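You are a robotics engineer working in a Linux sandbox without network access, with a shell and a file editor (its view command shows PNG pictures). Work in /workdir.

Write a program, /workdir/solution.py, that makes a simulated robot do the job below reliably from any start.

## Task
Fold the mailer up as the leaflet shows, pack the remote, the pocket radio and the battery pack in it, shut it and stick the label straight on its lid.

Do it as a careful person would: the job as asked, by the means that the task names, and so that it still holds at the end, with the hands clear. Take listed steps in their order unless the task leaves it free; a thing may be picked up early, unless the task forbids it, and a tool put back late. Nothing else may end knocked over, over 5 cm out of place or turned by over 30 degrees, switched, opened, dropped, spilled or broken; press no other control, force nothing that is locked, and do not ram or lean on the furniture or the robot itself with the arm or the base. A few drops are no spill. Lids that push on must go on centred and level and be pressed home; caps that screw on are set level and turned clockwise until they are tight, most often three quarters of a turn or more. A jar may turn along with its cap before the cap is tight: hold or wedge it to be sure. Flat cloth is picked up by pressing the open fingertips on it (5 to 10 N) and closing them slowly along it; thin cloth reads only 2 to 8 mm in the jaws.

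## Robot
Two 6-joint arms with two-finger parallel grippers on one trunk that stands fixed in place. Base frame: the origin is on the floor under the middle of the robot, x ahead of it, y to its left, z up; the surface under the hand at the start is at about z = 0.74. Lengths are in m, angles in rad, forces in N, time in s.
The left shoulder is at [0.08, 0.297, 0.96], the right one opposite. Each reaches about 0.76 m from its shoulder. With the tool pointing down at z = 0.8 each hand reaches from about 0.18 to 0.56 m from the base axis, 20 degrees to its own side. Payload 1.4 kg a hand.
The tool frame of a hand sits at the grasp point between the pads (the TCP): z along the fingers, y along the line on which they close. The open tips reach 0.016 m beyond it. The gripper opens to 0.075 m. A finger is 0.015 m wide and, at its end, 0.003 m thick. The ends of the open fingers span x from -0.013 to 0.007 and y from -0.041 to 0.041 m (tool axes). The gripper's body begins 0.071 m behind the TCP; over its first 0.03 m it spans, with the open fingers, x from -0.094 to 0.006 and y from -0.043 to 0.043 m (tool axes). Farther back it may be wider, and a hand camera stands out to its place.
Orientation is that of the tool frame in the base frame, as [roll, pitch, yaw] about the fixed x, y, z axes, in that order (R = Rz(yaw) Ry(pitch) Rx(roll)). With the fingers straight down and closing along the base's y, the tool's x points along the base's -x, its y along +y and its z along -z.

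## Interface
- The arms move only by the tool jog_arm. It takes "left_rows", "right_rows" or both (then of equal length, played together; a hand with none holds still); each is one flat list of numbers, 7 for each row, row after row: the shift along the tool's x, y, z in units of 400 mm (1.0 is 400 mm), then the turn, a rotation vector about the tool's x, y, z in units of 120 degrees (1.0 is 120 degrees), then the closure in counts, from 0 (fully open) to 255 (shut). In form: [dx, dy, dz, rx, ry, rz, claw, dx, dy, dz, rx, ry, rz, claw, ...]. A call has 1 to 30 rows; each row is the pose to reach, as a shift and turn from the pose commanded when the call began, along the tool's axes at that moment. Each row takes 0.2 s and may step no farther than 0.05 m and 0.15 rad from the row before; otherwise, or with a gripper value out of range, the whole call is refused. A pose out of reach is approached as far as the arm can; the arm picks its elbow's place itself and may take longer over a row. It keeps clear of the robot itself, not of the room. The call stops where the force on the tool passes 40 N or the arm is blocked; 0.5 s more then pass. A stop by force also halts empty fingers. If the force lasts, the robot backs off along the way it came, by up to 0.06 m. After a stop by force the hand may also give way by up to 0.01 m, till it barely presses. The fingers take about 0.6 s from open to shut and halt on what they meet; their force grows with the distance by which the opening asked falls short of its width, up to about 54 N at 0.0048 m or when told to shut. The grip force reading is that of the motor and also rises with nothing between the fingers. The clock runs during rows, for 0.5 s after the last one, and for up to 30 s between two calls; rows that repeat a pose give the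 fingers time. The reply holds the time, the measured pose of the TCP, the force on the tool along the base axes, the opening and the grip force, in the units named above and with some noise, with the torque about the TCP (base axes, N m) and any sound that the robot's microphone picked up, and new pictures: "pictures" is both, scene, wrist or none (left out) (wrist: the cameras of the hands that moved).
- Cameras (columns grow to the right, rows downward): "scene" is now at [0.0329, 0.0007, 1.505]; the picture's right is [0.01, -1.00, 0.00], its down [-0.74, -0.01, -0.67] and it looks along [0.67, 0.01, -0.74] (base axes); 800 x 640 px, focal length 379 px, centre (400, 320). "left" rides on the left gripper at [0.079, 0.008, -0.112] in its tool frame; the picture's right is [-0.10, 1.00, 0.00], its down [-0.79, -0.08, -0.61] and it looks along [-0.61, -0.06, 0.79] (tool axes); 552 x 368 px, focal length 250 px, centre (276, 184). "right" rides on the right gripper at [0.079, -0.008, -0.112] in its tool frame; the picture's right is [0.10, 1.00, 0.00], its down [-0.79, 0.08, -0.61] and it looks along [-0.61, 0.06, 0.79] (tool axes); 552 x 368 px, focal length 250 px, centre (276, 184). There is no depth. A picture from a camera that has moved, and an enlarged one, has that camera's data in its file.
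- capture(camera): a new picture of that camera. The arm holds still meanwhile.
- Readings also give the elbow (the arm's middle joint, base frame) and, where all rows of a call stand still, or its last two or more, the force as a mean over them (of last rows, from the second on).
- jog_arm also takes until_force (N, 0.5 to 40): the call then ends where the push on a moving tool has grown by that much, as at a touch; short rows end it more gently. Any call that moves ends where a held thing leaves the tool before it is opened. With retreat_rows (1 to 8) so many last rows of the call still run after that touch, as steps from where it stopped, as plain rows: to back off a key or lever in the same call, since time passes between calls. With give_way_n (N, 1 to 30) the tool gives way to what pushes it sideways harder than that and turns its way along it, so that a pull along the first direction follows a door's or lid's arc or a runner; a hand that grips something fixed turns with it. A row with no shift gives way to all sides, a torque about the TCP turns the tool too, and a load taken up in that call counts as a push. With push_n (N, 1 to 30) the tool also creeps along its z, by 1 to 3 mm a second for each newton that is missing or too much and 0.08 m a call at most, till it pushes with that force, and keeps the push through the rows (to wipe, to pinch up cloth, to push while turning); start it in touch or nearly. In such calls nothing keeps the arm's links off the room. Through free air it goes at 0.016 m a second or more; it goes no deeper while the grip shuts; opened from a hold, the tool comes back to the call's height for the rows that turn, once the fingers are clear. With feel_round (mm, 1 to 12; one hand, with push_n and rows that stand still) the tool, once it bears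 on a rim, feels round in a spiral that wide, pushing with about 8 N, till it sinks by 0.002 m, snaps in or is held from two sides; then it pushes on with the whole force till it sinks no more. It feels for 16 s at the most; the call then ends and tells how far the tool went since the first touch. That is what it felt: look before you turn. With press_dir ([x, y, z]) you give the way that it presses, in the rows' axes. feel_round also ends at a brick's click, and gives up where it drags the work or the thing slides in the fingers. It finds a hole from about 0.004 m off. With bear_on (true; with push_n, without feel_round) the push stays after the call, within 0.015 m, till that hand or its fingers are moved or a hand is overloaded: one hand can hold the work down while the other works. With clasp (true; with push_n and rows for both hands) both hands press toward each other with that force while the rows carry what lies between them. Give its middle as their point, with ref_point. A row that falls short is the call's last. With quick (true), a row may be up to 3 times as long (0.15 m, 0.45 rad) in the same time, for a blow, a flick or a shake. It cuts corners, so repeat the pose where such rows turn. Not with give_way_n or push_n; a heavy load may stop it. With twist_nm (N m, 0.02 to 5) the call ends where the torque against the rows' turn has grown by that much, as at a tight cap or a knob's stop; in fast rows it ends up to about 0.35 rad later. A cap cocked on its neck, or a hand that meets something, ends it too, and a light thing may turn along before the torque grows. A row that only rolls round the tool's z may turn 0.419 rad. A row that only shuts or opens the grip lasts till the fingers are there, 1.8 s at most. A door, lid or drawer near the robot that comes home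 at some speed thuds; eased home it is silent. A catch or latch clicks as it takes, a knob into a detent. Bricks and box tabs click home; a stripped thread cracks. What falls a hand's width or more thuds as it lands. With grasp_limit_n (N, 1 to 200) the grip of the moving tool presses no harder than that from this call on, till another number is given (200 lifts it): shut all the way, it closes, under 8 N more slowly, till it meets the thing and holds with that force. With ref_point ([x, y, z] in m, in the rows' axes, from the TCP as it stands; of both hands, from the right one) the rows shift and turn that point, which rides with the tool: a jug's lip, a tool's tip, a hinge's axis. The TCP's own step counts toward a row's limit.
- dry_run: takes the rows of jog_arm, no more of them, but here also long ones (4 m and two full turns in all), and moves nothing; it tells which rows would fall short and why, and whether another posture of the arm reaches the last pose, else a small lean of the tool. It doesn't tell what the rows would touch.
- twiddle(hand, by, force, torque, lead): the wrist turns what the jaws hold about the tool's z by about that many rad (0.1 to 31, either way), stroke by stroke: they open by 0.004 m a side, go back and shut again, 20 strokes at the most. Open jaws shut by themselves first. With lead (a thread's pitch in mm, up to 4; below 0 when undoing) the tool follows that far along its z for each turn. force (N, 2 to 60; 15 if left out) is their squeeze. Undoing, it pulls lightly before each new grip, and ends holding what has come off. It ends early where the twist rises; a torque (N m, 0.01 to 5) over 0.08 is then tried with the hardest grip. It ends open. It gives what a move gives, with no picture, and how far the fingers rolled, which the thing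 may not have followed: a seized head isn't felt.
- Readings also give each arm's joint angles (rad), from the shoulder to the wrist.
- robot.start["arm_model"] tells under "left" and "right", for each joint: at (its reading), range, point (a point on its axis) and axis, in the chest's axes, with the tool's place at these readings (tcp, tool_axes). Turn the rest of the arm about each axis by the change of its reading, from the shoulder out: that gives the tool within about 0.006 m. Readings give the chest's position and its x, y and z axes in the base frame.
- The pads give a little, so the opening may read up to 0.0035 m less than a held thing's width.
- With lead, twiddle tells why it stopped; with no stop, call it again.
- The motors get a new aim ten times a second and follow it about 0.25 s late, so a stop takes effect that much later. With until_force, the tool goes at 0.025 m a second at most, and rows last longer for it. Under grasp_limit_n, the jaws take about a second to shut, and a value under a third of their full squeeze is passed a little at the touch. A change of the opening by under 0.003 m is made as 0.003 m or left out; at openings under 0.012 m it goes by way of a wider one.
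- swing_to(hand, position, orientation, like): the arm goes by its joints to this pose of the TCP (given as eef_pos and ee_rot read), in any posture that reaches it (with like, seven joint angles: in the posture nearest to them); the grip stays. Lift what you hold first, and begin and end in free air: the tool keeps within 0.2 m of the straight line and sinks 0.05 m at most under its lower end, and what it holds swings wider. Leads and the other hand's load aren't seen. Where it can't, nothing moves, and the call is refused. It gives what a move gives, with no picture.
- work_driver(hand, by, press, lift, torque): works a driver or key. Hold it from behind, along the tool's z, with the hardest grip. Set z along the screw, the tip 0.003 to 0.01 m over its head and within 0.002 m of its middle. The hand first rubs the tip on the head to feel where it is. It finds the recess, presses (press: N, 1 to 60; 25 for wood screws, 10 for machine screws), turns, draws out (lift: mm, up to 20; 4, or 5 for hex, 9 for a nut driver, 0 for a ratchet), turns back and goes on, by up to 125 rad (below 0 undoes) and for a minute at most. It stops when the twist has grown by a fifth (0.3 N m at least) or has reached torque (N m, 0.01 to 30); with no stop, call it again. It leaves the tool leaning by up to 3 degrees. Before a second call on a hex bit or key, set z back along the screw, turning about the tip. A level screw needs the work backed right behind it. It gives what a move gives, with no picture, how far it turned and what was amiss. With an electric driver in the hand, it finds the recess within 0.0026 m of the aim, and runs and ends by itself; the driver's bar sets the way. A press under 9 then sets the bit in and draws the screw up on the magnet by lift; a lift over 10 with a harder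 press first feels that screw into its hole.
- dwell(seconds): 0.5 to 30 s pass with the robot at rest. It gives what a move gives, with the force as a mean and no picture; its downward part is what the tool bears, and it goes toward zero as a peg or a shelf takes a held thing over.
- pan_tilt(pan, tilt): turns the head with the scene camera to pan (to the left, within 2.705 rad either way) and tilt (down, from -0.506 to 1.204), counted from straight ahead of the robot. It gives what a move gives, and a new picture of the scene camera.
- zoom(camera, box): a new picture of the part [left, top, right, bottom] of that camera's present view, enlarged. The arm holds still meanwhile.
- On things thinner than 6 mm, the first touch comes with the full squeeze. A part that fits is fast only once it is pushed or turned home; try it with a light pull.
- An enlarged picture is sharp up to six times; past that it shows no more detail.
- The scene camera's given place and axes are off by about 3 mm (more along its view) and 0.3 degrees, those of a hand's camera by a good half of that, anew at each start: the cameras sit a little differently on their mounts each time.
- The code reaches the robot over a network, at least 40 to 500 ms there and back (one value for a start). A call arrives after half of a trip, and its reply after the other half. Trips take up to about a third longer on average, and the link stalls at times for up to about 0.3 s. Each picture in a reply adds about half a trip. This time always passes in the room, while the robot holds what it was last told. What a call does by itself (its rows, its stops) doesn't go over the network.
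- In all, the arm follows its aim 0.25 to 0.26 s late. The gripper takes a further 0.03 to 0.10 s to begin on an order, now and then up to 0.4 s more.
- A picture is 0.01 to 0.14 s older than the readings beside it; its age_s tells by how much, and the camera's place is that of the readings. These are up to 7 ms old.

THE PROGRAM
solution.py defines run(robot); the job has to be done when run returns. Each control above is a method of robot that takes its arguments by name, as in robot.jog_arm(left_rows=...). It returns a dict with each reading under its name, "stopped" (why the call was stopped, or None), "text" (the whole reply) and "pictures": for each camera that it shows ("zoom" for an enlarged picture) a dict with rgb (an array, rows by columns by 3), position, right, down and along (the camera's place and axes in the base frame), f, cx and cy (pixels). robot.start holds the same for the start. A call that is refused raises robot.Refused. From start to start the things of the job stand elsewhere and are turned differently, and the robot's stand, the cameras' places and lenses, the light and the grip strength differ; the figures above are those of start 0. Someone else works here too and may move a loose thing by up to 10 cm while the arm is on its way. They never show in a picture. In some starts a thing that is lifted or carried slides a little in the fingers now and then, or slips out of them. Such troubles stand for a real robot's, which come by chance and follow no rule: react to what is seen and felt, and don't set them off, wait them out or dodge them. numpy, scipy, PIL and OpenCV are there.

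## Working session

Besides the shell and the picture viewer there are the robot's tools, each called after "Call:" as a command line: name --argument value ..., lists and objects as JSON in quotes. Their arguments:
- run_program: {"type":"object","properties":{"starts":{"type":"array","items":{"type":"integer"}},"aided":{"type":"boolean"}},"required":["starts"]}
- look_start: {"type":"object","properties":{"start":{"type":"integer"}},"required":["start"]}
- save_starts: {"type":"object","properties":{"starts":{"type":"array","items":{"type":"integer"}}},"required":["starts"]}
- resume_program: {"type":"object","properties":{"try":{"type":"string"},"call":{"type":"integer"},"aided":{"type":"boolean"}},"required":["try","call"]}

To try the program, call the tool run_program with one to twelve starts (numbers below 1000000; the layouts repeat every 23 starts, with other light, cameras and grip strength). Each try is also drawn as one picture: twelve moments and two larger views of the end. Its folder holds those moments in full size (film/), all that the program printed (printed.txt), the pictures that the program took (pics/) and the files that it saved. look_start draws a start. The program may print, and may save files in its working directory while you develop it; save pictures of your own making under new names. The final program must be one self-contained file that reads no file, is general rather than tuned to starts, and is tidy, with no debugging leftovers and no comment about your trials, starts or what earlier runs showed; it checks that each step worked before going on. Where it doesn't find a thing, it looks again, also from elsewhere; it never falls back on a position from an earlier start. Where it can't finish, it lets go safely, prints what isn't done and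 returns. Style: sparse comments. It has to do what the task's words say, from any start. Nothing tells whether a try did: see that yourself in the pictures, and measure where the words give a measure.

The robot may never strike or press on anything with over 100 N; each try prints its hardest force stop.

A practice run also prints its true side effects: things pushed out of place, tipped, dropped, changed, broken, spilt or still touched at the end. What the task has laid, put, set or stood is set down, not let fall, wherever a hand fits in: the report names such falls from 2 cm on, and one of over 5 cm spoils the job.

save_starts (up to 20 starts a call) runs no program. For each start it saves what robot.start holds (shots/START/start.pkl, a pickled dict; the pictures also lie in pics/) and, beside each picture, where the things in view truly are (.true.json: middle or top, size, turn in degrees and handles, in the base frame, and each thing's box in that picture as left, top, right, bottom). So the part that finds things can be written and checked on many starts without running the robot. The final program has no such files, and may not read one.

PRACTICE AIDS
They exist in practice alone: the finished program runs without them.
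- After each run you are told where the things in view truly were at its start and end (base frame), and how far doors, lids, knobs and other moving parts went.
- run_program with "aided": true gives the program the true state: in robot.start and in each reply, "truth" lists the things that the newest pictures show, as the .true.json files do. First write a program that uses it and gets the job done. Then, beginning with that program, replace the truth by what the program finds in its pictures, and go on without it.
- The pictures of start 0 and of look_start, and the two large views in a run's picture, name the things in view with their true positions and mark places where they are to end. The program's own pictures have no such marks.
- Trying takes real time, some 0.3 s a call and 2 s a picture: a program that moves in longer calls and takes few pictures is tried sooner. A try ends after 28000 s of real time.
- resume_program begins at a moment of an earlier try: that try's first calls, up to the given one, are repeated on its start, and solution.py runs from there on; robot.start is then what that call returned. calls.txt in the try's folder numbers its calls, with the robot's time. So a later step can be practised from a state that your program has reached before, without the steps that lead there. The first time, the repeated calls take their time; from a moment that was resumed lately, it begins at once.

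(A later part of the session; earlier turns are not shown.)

View /workdir/runs/023_start5/sheet.png

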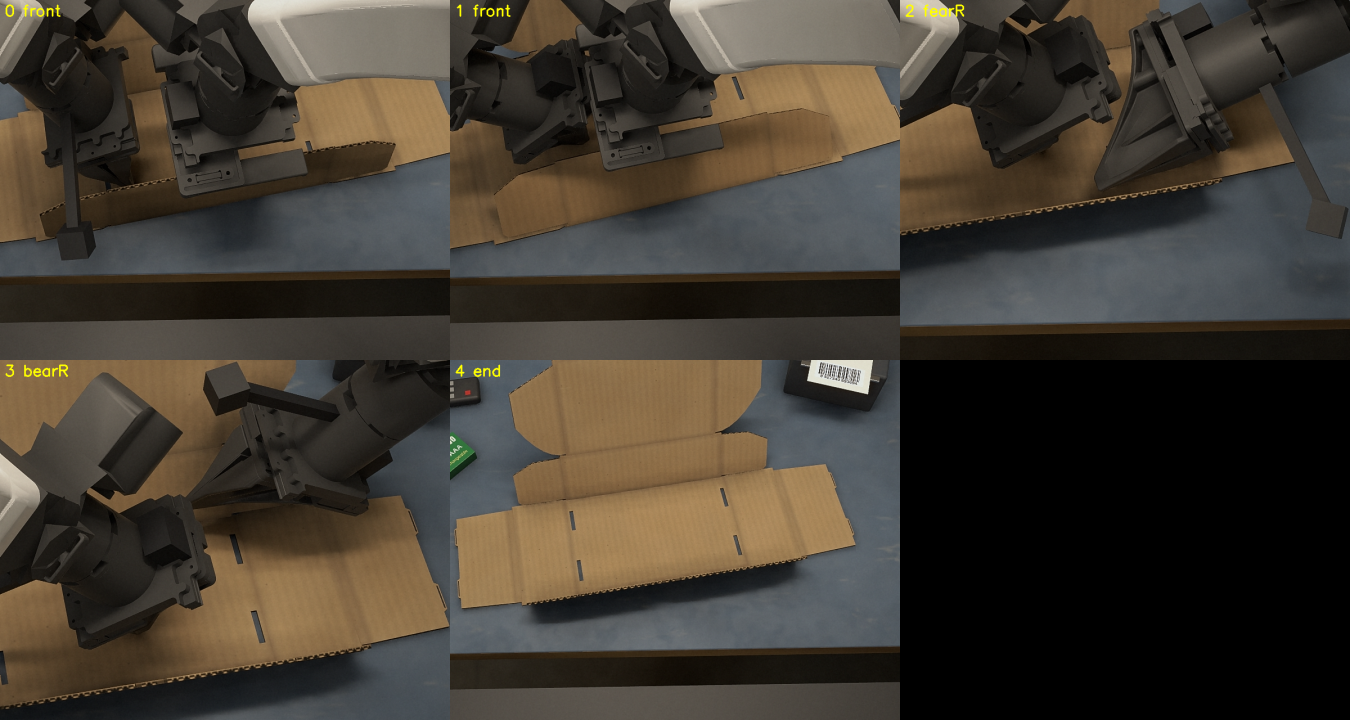

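```bash
cd /workdir && ls && ls src tmp && wc -l src/*.py && cat build.py
```

```text
build.py
pics
runs
shots
solution.py
src
start0
tmp
src:
a_core.py
b_model.py
c_robot.py
d_see.py
e_survey.py
f_plan.py
x_dev.py

tmp:
all.png
bounds.pkl
cal1.pkl
cal1.py
cal2.py
cal3.py
cal4.py
e1.py
e10.py
e11.py
e12.py
e13.py
e14.py
e15.py
e16.py
e17.py
e18.py
e18b.py
e19.py
e19b.py
e2.py
e20.py
e20b.py
e21.py
e21b.py
e3.py
e4.py
e5.py
e6.py
e7.py
e8.py
e9.py
fake.py
fitc.py
fitc2.py
fitc3.py
g.py
ik.py
k.py
lg.py
lg2.py
lib1.py
piv.py
reach.py
rect.png
rect.py
src_v1
sum.py
t1.py
t10.py
t11.py
t2.py
t3.py
t4.py
t5.py
t6.py
t7.py
t8.py
t9.py
v.png
v2.png
  108 src/a_core.py
  102 src/b_model.py
  322 src/c_robot.py
  135 src/d_see.py
   95 src/e_survey.py
   88 src/f_plan.py
  108 src/x_dev.py
  958 total
import sys,glob,pickle,base64,zlib
parts=[open(f).read() for f in sorted(glob.glob('src/[a-w]_*.py'))]
if len(sys.argv)>1:
    parts.append(open('src/x_dev.py').read())
    if len(sys.argv)>2:
        raw=open(sys.argv[2],'rb').read(); print('resume at call',pickle.loads(raw)['calls'])
        parts.append('STATE = %r\n'%base64.b64encode(zlib.compress(raw)))
    parts.append(open(sys.argv[1]).read())
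s=''.join(parts); compile(s,'solution.py','exec'); open('solution.py','w').write(s)
```

```bash
cd /workdir && cat src/a_core.py src/b_model.py
```

```text
import numpy as np
import cv2
from scipy.optimize import least_squares
from scipy.spatial.transform import Rotation

HANDS = ('left', 'right')
UP = np.array([0.0, 0.0, 1.0])
rad = np.radians


def vec(*a):
    return np.array(a, float)


def unit(v):
    v = np.asarray(v, float)
    return v / np.linalg.norm(v)


def rot(v):
    return cv2.Rodrigues(np.asarray(v, float))[0]


def rotvec(R):
    return Rotation.from_matrix(R).as_rotvec()


def pose(R=np.eye(3), p=(0, 0, 0)):
    T = np.eye(4)
    T[:3, :3], T[:3, 3] = R, p
    return T


def inv(T):
    return pose(T[:3, :3].T, -T[:3, :3].T @ T[:3, 3])


def apply(T, P):
    return np.asarray(P, float) @ T[:3, :3].T + T[:3, 3]


def hinge(point, axis, angle):
    R = rot(np.asarray(axis, float) * angle)
    return pose(R, point - R @ point)


def blend(A, B, t):
    R = rot(rotvec(B[:3, :3] @ A[:3, :3].T) * t) @ A[:3, :3]
    return pose(R, A[:3, 3] + (B[:3, 3] - A[:3, 3]) * t)


def apart(A, B):
    return np.linalg.norm(A[:3, 3] - B[:3, 3]), np.linalg.norm(rotvec(A[:3, :3].T @ B[:3, :3]))


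def wrap(a, period=2 * np.pi):
    return (a + period / 2) % period - period / 2


def read_pose(reply, hand):
    return pose(Rotation.from_euler('xyz', reply[hand + '_ee_rot']).as_matrix(), reply[hand + '_eef_pos'])


class Chain:
    """Kinematics of one arm, in the base frame."""
    JOINTS = [0, 1, 3, 4, 5, 6]

    def __init__(self, start, hand):
        m = start['arm_model'][hand]
        chest = pose(np.array(start['chest axes']).T, start['chest position'])
        pick = lambda key: np.array(m[key], float)[self.JOINTS]
        self.at, self.range = pick('at'), pick('range')
        self.point = apply(chest, pick('point'))
        self.axis = np.array([unit(chest[:3, :3] @ a) for a in pick('axis')])
        self.tool = chest @ pose(Rotation.from_matrix(np.array(m['tool_axes']).T).as_matrix(), m['tcp'])

    def links(self, q):
        """How far each link has moved from where it was at the start; q may be a stack of postures."""
        twist = np.zeros((6, 4, 4))
        twist[:, :3, :3] = np.cross(np.eye(3), self.axis[:, None])
        twist[:, :3, 3] = np.cross(self.point, self.axis)
        d = (q - self.at)[..., None, None]
        T = np.eye(4) + np.sin(d) * twist + (1 - np.cos(d)) * (twist @ twist)
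        for k in range(1, 6):
            T[..., k, :, :] = T[..., k - 1, :, :] @ T[..., k, :, :]
        return T

    def frames(self, q):
        T = self.links(q)
        points = (T[..., :3, :3] @ self.point[..., None])[..., 0] + T[..., :3, 3]
        return T[..., 5, :, :] @ self.tool, points, (T[..., :3, :3] @ self.axis[..., None])[..., 0]

    def solve(self, goal, q, margin=0.0, offset=0.0):
        lo, hi = self.range[:, 0] + margin + offset, self.range[:, 1] - margin + offset
        shape, goal = goal.shape[:-2], goal.reshape(-1, 4, 4)
        q = np.clip(np.broadcast_to(q, shape + (6,)), lo, hi).reshape(-1, 6)
        miss, open_ = np.zeros(len(q)), np.arange(len(q))
        for _ in range(30):
            T, points, axes = self.frames(q[open_])
            e = np.c_[goal[open_, :3, 3] - T[:, :3, 3], 0.2 * rotvec(goal[open_, :3, :3] @ T[:, :3, :3].transpose(0, 2, 1))]
            miss[open_] = np.linalg.norm(e, axis=1)
            J = np.concatenate([np.cross(axes, T[:, None, :3, 3] - points), 0.2 * axes], 2)
            step = np.linalg.solve(J @ J.transpose(0, 2, 1) + 2e-5 * np.eye(6), J @ e[..., None])[..., 0]
            q[open_] = np.clip(q[open_] + step * 0.4 / np.maximum(np.abs(step).max(1, keepdims=True), 0.4), lo, hi)
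            open_ = open_[miss[open_] > 1e-4]
            if not len(open_):
                break
        return q.reshape(shape + (6,)), miss.reshape(shape)


# ---------------------------------------------------------------- the mailer
CARD = 0.003


def mirrored(half):
    return half + [(-x, y) for x, y in half[::-1]]


def make_panels():
    """name: (parent, point on the crease, axis, outline), in the flat blank's frame (lid toward +y)."""
    notch = [(10.2 * np.cos(a), -129.3 + 10.2 * np.sin(a)) for a in rad([75, 45, 20, 0])]
    round_ = [(65.5 + 22 * np.cos(a), 291 + 22 * np.sin(a)) for a in rad([0, 22, 45, 68, 90])]
    ear = [(100, 67.5), (157, 67.5), (160.4, 71), (160.4, 110.8), (134, 124.8), (100, 127.2)]
    wing = [(92.3, 131.4), (104.7, 134), (117.8, 142), (130, 155), (140, 170), (148, 184.5), (148, 227), (92.3, 246.7)]
    table = {
        'base': (None, (0, 0), (1, 0), mirrored([(103.2, -64), (103.2, 64)])),
        'front': ('base', (0, -64), (-1, 0), mirrored(notch + [(100, -129.3), (100, -64)])),
        'back': ('base', (0, 64), (1, 0), mirrored([(100, 64), (100, 129.2)])),
        'lid': ('back', (0, 129.2), (1, 0), mirrored([(92.3, 129.2), (92.3, 253.3)])),
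        'flap': ('lid', (0, 253.3), (1, 0), mirrored([(87.5, 253.3)] + round_))}
    for side, s in (('L', -1), ('R', 1)):
        for name, parent, x, outline in (
                ('fear', 'front', 100, [(x, -y) for x, y in ear[::-1]]),
                ('bear', 'back', 100, ear),
                ('wing', 'lid', 92.3, wing),
                ('outer', 'base', 103.2, [(103.2, -65.5), (168.2, -65.5), (168.2, 65.5), (103.2, 65.5)]),
                ('top', 'outer' + side, 168.2, [(168.2, -61.5), (175, -61.4), (175, 61.4), (168.2, 61.5)]),
                ('inner', 'top' + side, 175, [(175, -61.4), (238.6, -58.5), (238.6, 58.5), (175, 61.4)])):
            table[name + side] = (parent, (s * x, 0), (0, -s), [(s * a, b) for a, b in outline[::s]])
    return {n: (p, vec(*c, 500 * CARD) / 1000, vec(*a, 0), np.array(o) / 1000) for n, (p, c, a, o) in table.items()}


PANELS = make_panels()


def panel_frames(B, angles):
    F = {}
    for name, (parent, point, axis, _) in PANELS.items():
        F[name] = B if parent is None else F[parent] @ hinge(point, axis, rad(angles.get(name, 0.0)))
    return F


def inside(poly, P):
    a, b = poly, np.roll(poly, -1, 0)
    x, y = P[:, :1], P[:, 1:2]
    with np.errstate(divide='ignore', invalid='ignore'):
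        cross = ((a[:, 1] > y) != (b[:, 1] > y)) & (x < a[:, 0] + (y - a[:, 1]) * (b[:, 0] - a[:, 0]) / (b[:, 1] - a[:, 1]))
    return cross.sum(1) % 2 == 1


def make_rims(step=0.005):
    """Per panel: points along its outline, their outward normals, and whether the rim is a cut edge."""
    rims = {}
    for name, (_, _, _, poly) in PANELS.items():
        P, N = [], []
        for a, b in zip(poly, np.roll(poly, -1, 0)):
            n = max(1, int(np.linalg.norm(b - a) / step))
            P += [a + (b - a) * (i + 0.5) / n for i in range(n)]
            N += [unit([b[1] - a[1], a[0] - b[0]])] * n
        P, N = np.array(P), np.array(N)
        cut = ~np.any([inside(o[3], P + 0.001 * N) for o in PANELS.values()], 0)
        rims[name] = (np.c_[P, np.zeros(len(P))], np.c_[N, np.zeros(len(P))], cut)
    return rims


RIMS = make_rims()


class View:
    """A picture and its camera."""

    def __init__(self, pic, T=None):
        self.rgb, self.f, self.c = pic['rgb'], pic['f'], vec(pic['cx'] - 0.5, pic['cy'] - 0.5)
        R = Rotation.from_matrix(np.array([pic['right'], pic['down'], pic['along']]).T).as_matrix()
        self.T = pose(R, pic['position']) if T is None else T
        self.h, self.w = self.rgb.shape[:2]

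    def project(self, P, T=None):
        Q = apply(inv(self.T if T is None else T), P)
        return Q[..., :2] / np.maximum(Q[..., 2:], 0.01) * self.f + self.c

    def on_plane(self, uv, z):
        uv = np.asarray(uv, float)
        d = np.concatenate([(uv - self.c) / self.f, np.ones(uv.shape[:-1] + (1,))], -1) @ self.T[:3, :3].T
        return self.T[:3, 3] + d * (z - self.T[2, 3]) / d[..., 2:]

    def sample(self, image, uv):
        uv = uv.astype(np.float32)
        return cv2.remap(image, uv[..., 0], uv[..., 1], cv2.INTER_LINEAR, borderMode=cv2.BORDER_REPLICATE)


def panel_blocks(B, angles):
    """Thin blocks that cover the panels; a wing takes two."""
    blocks = []
    for name, T in panel_frames(B, angles).items():
        outline = PANELS[name][3]
        wing = name.startswith('wing')
        for part in (outline[abs(outline[:, 0]) < 0.12], outline[outline[:, 1] > 0.16]) if wing else [outline]:
            blocks.append((T @ pose(p=(*(part.max(0) + part.min(0)) / 2, CARD / 2)), vec(*np.ptp(part, axis=0) / 2, CARD / 2)))
    return blocks
```

```bash
cd /workdir && cat src/c_robot.py
```

```text
# ---------------------------------------------------------------- the robot
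TABLE = 0.74
TIP = 0.016
OPEN, SHUT = 0, 255
STIFFNESS = vec(80, 80, 80, 15, 10, 10)
LAG = vec(2.8, 6.0, 5.0, 2.6, 3.6, 3.8) / 1000


class Trouble(Exception):
    pass


def claw_for(gap):
    return float(np.clip(255 * (1 - gap / 0.075), 0, 255))


def tool_at(tip, along, x_hint):
    """Tool pose with the shut fingertips at tip, the fingers along `along` and the camera toward x_hint."""
    z = unit(along)
    x = unit(x_hint - z * (z @ x_hint))
    return pose(np.array([x, np.cross(z, x), z]).T, tip - TIP * z)


def heading(azimuth, tilt):
    """Unit vector that leans from straight down by tilt toward azimuth (degrees)."""
    a, t = rad(azimuth), rad(tilt)
    return vec(np.sin(t) * np.cos(a), np.sin(t) * np.sin(a), -np.cos(t))


def shifted(T, d):
    return pose(T[:3, :3], T[:3, 3] + d)


def hand_hulls(gap):
    """Convex pieces of the gripper, in the tool frame."""
    def slabs(*cuts):
        return np.array([(x, y, z) for z, xs, ys in cuts for x in xs for y in ys]) / 1000
    h, out = 500 * gap, []
    for s in (-1, 1):
        cuts = [(15, (-6, 6.5), (s * h, s * (h + 2.5))), (-15, (-35, 7), (s * h, s * (h + 8))),
                (-58, (-78, 7), (s * (h + 3), s * (h + 27))), (-76, (-94, 7), (s * (h + 3), s * (h + 27)))]
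        out += [slabs(*cuts[:2]), slabs(*cuts[1:])]
    return out + [slabs((-68, (-94, 7), (-45, 45)), (-98, (-94, 7), (-45, 45))),
                  slabs((-98, (-92, -15), (-29, 29)), (-160, (-73, -15), (-29, 29))),
                  slabs((-117, (-15, 75), (-12, 12)), (-127, (-15, 75), (-12, 12))),
                  slabs((-104, (72, 100), (-20, 20)), (-136, (72, 100), (-20, 20)))]


# Balls that cover an arm stretched ahead: link, x, z, radius (mm).
STRETCHED = vec(0, 0, np.pi / 2, 0, np.pi / 2, 0)
ARM_BALLS = np.array([(2, 80, 1224, 55), (2, 135, 1275, 40), (2, 190, 1284, 36), (2, 245, 1284, 36), (2, 295, 1284, 38),
                      (2, 338, 1277, 47), (3, 366, 1313, 35), (3, 399, 1345, 42), (4, 408, 1284, 36), (5, 445, 1284, 32)])


FINGER_BALLS = [(x, y, z, r, room) for xs, y, z, r, room in (
    ((-3, 3.5), 1.5, 12, 3.5, -99), ((-13, 3), 2.5, 2, 4, -99), ((-26, -12, 2.5), 4, -12, 5, -3), ((-39, -20, 0), 7, -28, 7.5, 0),
    ((-55, -30, -4), 12, -47, 11, 4), ((-76, -42, -6), 15, -66, 13, 8)) for x in xs]
BODY_BALLS = ([(x, y, -83, 16, 8) for x in (-80, -55, -31, -7) for y in (-31, 31)] + [(-44, 0, -120, 30, 8)]
              + [(x, 0, -120, r, 8) for x, r in ((5, 13), (30, 12), (55, 12), (86, 22))])
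# The clearance that each ball should have while the fingertips work.
ROOM = np.array([12] * len(ARM_BALLS) + [b[4] for b in BODY_BALLS + 2 * FINGER_BALLS]) / 1000


def hand_balls(gap):
    fingers = [(x, s * (500 * gap + y), z, r) for s in (-1, 1) for x, y, z, r, _ in FINGER_BALLS]
    return np.array([b[:4] for b in BODY_BALLS] + fingers) / 1000


def gap_to_balls(A, B):
    """For each ball of A, the gap to the nearest ball of B."""
    B = B.reshape(-1, 4)
    d = (A[..., :3] ** 2).sum(-1)[..., None] + (B[:, :3] ** 2).sum(1) - 2 * A[..., :3] @ B[:, :3].T
    return (np.sqrt(np.maximum(d, 0)) - B[:, 3]).min(-1) - A[..., 3]


def gap_to_blocks(A, blocks):
    """For each ball, the gap to the nearest block; a block is (pose, half sizes)."""
    gap = np.full(A.shape[:-1], np.inf)
    for T, half in blocks:
        d = abs((A[..., :3] - T[:3, 3]) @ T[:3, :3]) - half
        gap = np.minimum(gap, np.sqrt((np.maximum(d, 0) ** 2).sum(-1)) + np.minimum(d.max(-1), 0))
    return gap - A[..., 3]


# The table, the robot's own stand, and the limits of the room ahead and to the right.
FIXED = [(pose(p=middle), vec(1, 1, 1)) for middle in ((0.5, 0, TABLE - 1), (0.175 - 1, 0, 0.872 - 1), (1.76, 0, 1), (0.5, -1.62, 1))]


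class Arm:
    """One arm, with a model of how its true pose differs from its readings."""

    def __init__(self, start, hand):
        self.hand, self.side = hand, 1 if hand == 'left' else -1
        self.chain = Chain(start, hand)
        self.error = np.zeros(12)
        self.q = self.chain.at
        self.order = read_pose(start, hand)
        self.lead = np.zeros(6)
        self.claw = claw_for(start[hand + '_finger_gap'])
        self.mount = inv(self.order) @ View(start['pictures'][hand]).T
        self.camera, self.sights, self.fingertips = self.mount, [], []
        self.read(start)
        self.aim_q = self.q

    def read(self, reply):
        seed = np.array(reply[self.hand + '_joint angles'])[Chain.JOINTS]
        self.q = self.chain.solve(read_pose(reply, self.hand), seed, -0.1)[0]
        self.gap, self.force = reply[self.hand + '_finger_gap'], np.array(reply[self.hand + '_wrist_force'])

    def stand(self, e):
        return pose(rot(e[:3]), e[3:6] + self.chain.point[0] - rot(e[:3]) @ self.chain.point[0])

    def true(self, q, e=None):
        e = self.error if e is None else e
        return self.stand(e) @ self.chain.frames(q + e[6:12])[0]

    def joints_for(self, T, seed, margin=0.02):
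        off = self.error[6:12]
        q, miss = self.chain.solve(inv(self.stand(self.error)) @ T, seed + off, margin, off)
        return q - off, miss

    def jacobian(self, q, point):
        _, points, axes = self.chain.frames(q + self.error[6:])
        return np.cross(axes, point - points).T

    def pressing(self, T, force, point=None):
        """The aim with which the soft joints hold the tool at T while it exerts this force."""
        q = self.joints_for(T, self.aim_q)[0]
        return self.true(q + self.jacobian(q, apply(T, [0, 0, TIP]) if point is None else point).T @ force / STIFFNESS)

    def balls(self, q, gap):
        """Middles and radii of balls that cover the arm and hand."""
        home, hand = self.chain.links(STRETCHED), hand_balls(gap)
        P = np.vstack([[apply(inv(home[k]), vec(x, 300 * self.side, z) / 1000) for k, x, z, _ in ARM_BALLS], apply(self.chain.tool, hand[:, :3])])
        T = (self.stand(self.error) @ self.chain.links(q + self.error[6:]))[..., np.r_[ARM_BALLS[:, 0], [5] * len(hand)], :3, :]
        out = np.empty(T.shape[:-2] + (4,))
        out[..., :3], out[..., 3] = np.einsum('...ij,...j', T, np.c_[P, np.ones(len(P))]), np.r_[ARM_BALLS[:, 3] / 1000, hand[:, 3]]
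        return out

    def slack(self, q):
        """How far the nearest joint is from its limit; a nearly straight elbow counts as a limit."""
        return np.minimum(q - self.chain.range[:, 0] - [0, 0, 0.35, 0, 0, 0], self.chain.range[:, 1] - q).min(-1)

    @property
    def now(self):
        return self.true(self.q)

    @property
    def aim(self):
        return self.true(self.aim_q)

    @property
    def tip(self):
        return apply(self.now, [0, 0, TIP])

    def calibrate(self):
        """Fit the error model, and the camera's place on the hand, to the camera poses seen so far."""
        spread = np.r_[[0.015] * 3, [0.015] * 3, 0.008, 0.008, 0.008, 0.08, 0.008, 0.08]

        def misfit(x):
            camera = self.mount @ pose(rot(x[12:15]), x[15:])
            out = [x[:12] / spread, x[12:15] / 0.003, x[15:] / 0.002]
            for point, ray in self.fingertips:
                seen = apply(inv(camera), point)
                out.append((seen[:2] / seen[2] - ray) / 0.002)
            for q, T, W in self.sights:
                D = inv(T) @ self.true(q, x) @ camera
                out.append(W @ np.r_[rotvec(D[:3, :3]), D[:3, 3]])
            return np.concatenate(out)
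        fit = least_squares(misfit, np.r_[self.error, np.zeros(6)], loss='soft_l1', f_scale=2.0)
        self.error = fit.x[:12]
        self.camera = self.mount @ pose(rot(fit.x[12:15]), fit.x[15:])
        return fit.fun[18 + 2 * len(self.fingertips):].reshape(-1, 6)


class Robot:
    def __init__(self, robot):
        self.robot, self.calls = robot, 0
        self.left, self.right = (Arm(robot.start, h) for h in HANDS)
        self.arms = (self.left, self.right)
        self.head_fix = np.eye(4)
        self.head = View(robot.start['pictures']['scene'])
        self.heard = []

    def call(self, name, **args):
        self.calls += 1
        self.reply = getattr(self.robot, name)(**args)
        self.odd(name)
        if 'left_eef_pos' in self.reply:
            for arm in self.arms:
                arm.read(self.reply)
        return self.reply

    def odd(self, name):
        lines = [l for l in self.reply['text'].split('\n') if l and not l.startswith(('clock', 'left_', 'right_', 'chest', 'head pan', 'left joints', 'right joints', 'stops so far', 'taken')) and 'cx and cy' not in l]
        if lines:
            print('  !', self.calls, name, lines)

    def swing(self, arm, T):
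        q, miss = arm.joints_for(T, arm.chain.at)
        self.note_miss(arm, miss, -2)
        P = arm.chain.frames(q)[0]
        self.call('swing_to', hand=arm.hand, position=P[:3, 3].tolist(), orientation=Rotation.from_matrix(P[:3, :3]).as_euler('xyz').tolist(),
                  like=np.insert(q, 2, 0).tolist())
        arm.aim_q, arm.order, arm.lead = q, P, np.zeros(6)

    def turn_head(self, target):
        d = target - self.head.T[:3, 3]
        tilt = min(1.2, np.arctan2(-d[2], np.hypot(d[0], d[1])))
        self.head = View(self.call('pan_tilt', pan=float(np.arctan2(d[1], d[0])), tilt=float(tilt))['pictures']['scene'])
        return self.head

    def overview(self, points=None, margin=0.1):
        """A picture of the head camera, enlarged round the given points."""
        if points is None:
            view = View(self.call('capture', camera='scene')['pictures']['scene'])
        else:
            uv = self.head.project(points, self.head_fix @ self.head.T)
            middle, size = (uv.max(0) + uv.min(0)) / 2, np.ptp(uv, axis=0) * (1 + 2 * margin)
            half = np.clip(max(size[0] / 10, size[1] / 8), 13.4, 79) * vec(5, 4)
            middle = np.clip(middle, half, vec(self.head.w, self.head.h) - half)
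            view = View(self.call('zoom', camera='scene', box=[int(round(b)) for b in np.r_[middle - half, middle + half]])['pictures']['zoom'])
        view.T = self.head_fix @ self.head.T
        return view

    def hand_view(self, arm, reply=None):
        reply = reply or self.call('capture', camera=arm.hand)
        return View(reply['pictures'][arm.hand], arm.now @ arm.camera)

    def play(self, plans, **options):
        """Run rows given per arm as lists of (joint angles, claw)."""
        count = max(len(p) for p in plans.values())
        pieces = -(-count // 30)
        size = -(-count // pieces)
        pictures = options.pop('pictures', 'none')
        for first in range(0, count, size):
            args = {}
            for arm, plan in plans.items():
                rows, origin = [], inv(arm.order)
                for i in range(first, min(count, first + size)):
                    q, arm.claw = plan[min(i, len(plan) - 1)]
                    arm.lead = np.clip(arm.lead + (q - arm.aim_q) / 0.004, -1, 1)
                    arm.aim_q, arm.order = q, arm.chain.frames(q + LAG * arm.lead)[0]
                    D = origin @ arm.order
                    rows += [*(D[:3, 3] / 0.4), *(rotvec(D[:3, :3]) / rad(120)), arm.claw]
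                args[arm.hand + '_rows'] = [float(r) for r in rows]
            reply = self.call('jog_arm', pictures=pictures if first + size >= count else 'none', **args, **options)
            if reply['stopped'] or 'out of reach' in reply['text']:
                for arm in self.arms if reply['stopped'] else plans:
                    arm.aim_q, arm.order, arm.lead = arm.q, arm.chain.frames(arm.q)[0], np.zeros(6)
                break
        return reply

    def move(self, ways, speed=0.15, rest=0, **options):
        """Move along straight pieces. ways: per arm a list of poses, or of (pose, claw); the lists run in step."""
        ways = {a: [w if isinstance(w, tuple) else (w, None) for w in (way if isinstance(way, list) else [way])]
                for a, way in ways.items()}
        plans = {a: [(a.aim_q, a.claw)] for a in ways}
        for k in range(max(len(w) for w in ways.values())):
            legs, n = {}, 1
            for arm, way in ways.items():
                q, claw = plans[arm][-1]
                here = arm.true(q)
                goal, new = way[k] if k < len(way) else (here, None)
                d, a = apart(here, goal)
                n = max(n, int(np.ceil(max(d / (0.2 * speed), a / min(0.11, 1.3 * speed)) - 1e-6)))
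                legs[arm] = here, goal, claw, claw if new is None else new
            for arm, (here, goal, claw, new) in legs.items():
                for i in range(1, n + 1):
                    q, miss = arm.joints_for(blend(here, goal, i / n), plans[arm][-1][0])
                    self.note_miss(arm, miss, k)
                    plans[arm].append((q, claw + (new - claw) * i / n))
        return self.play({a: p[1:] + [p[-1]] * rest for a, p in plans.items()}, **options)

    def note_miss(self, arm, miss, k):
        if miss > 0.003:
            raise Trouble(f'a pose is out of the {arm.hand} arm\'s reach ({k}, {miss:.3f})')

    def glide(self, routes, **options):
        """Move by the joints. routes: per arm a list of (posture, claw)."""
        plans = {}
        for arm, route in routes.items():
            plan = [(arm.aim_q, arm.claw)]
            for goal, claw in route:
                n = max(1, int(abs(claw - plan[-1][1]) / 80))
                while True:
                    Q = np.linspace(plan[-1][0], goal, n + 1)
                    T = arm.true(Q)
                    worst = max(max(np.divide(apart(A, B), (0.04, 0.12))) for A, B in zip(T, T[1:]))
                    if worst <= 1:
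                        break
                    n = max(n + 1, int(n * worst))
                plan += list(zip(Q, np.linspace(plan[-1][1], claw, n + 1)))[1:]
            plans[arm] = plan[1:]
        return self.play(plans, **options)

    def travel(self, goals, **options):
        """Move by the joints, through free air."""
        routes = {}
        for arm, goal in goals.items():
            goal, claw = goal if isinstance(goal, tuple) else (goal, arm.claw)
            q, miss = arm.joints_for(goal, arm.chain.at)
            self.note_miss(arm, miss, -1)
            routes[arm] = [(q, claw)]
        return self.glide(routes, **options)

    def grip(self, claws, **options):
        return self.play({a: [(a.aim_q, c)] for a, c in claws.items()}, **options)

    def settle(self, goals, within=0.001, tries=3):
        """Trim the aim until the hands are at their goals."""
        for _ in range(tries):
            ways = {}
            for arm, goal in goals.items():
                e = apply(goal, [0, 0, TIP]) - arm.tip
                if np.linalg.norm(e) > within:
                    ways[arm] = shifted(arm.aim, 0.7 * e * min(1, 0.01 / np.linalg.norm(e)))
            if not ways:
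                return
            self.move(ways)
```

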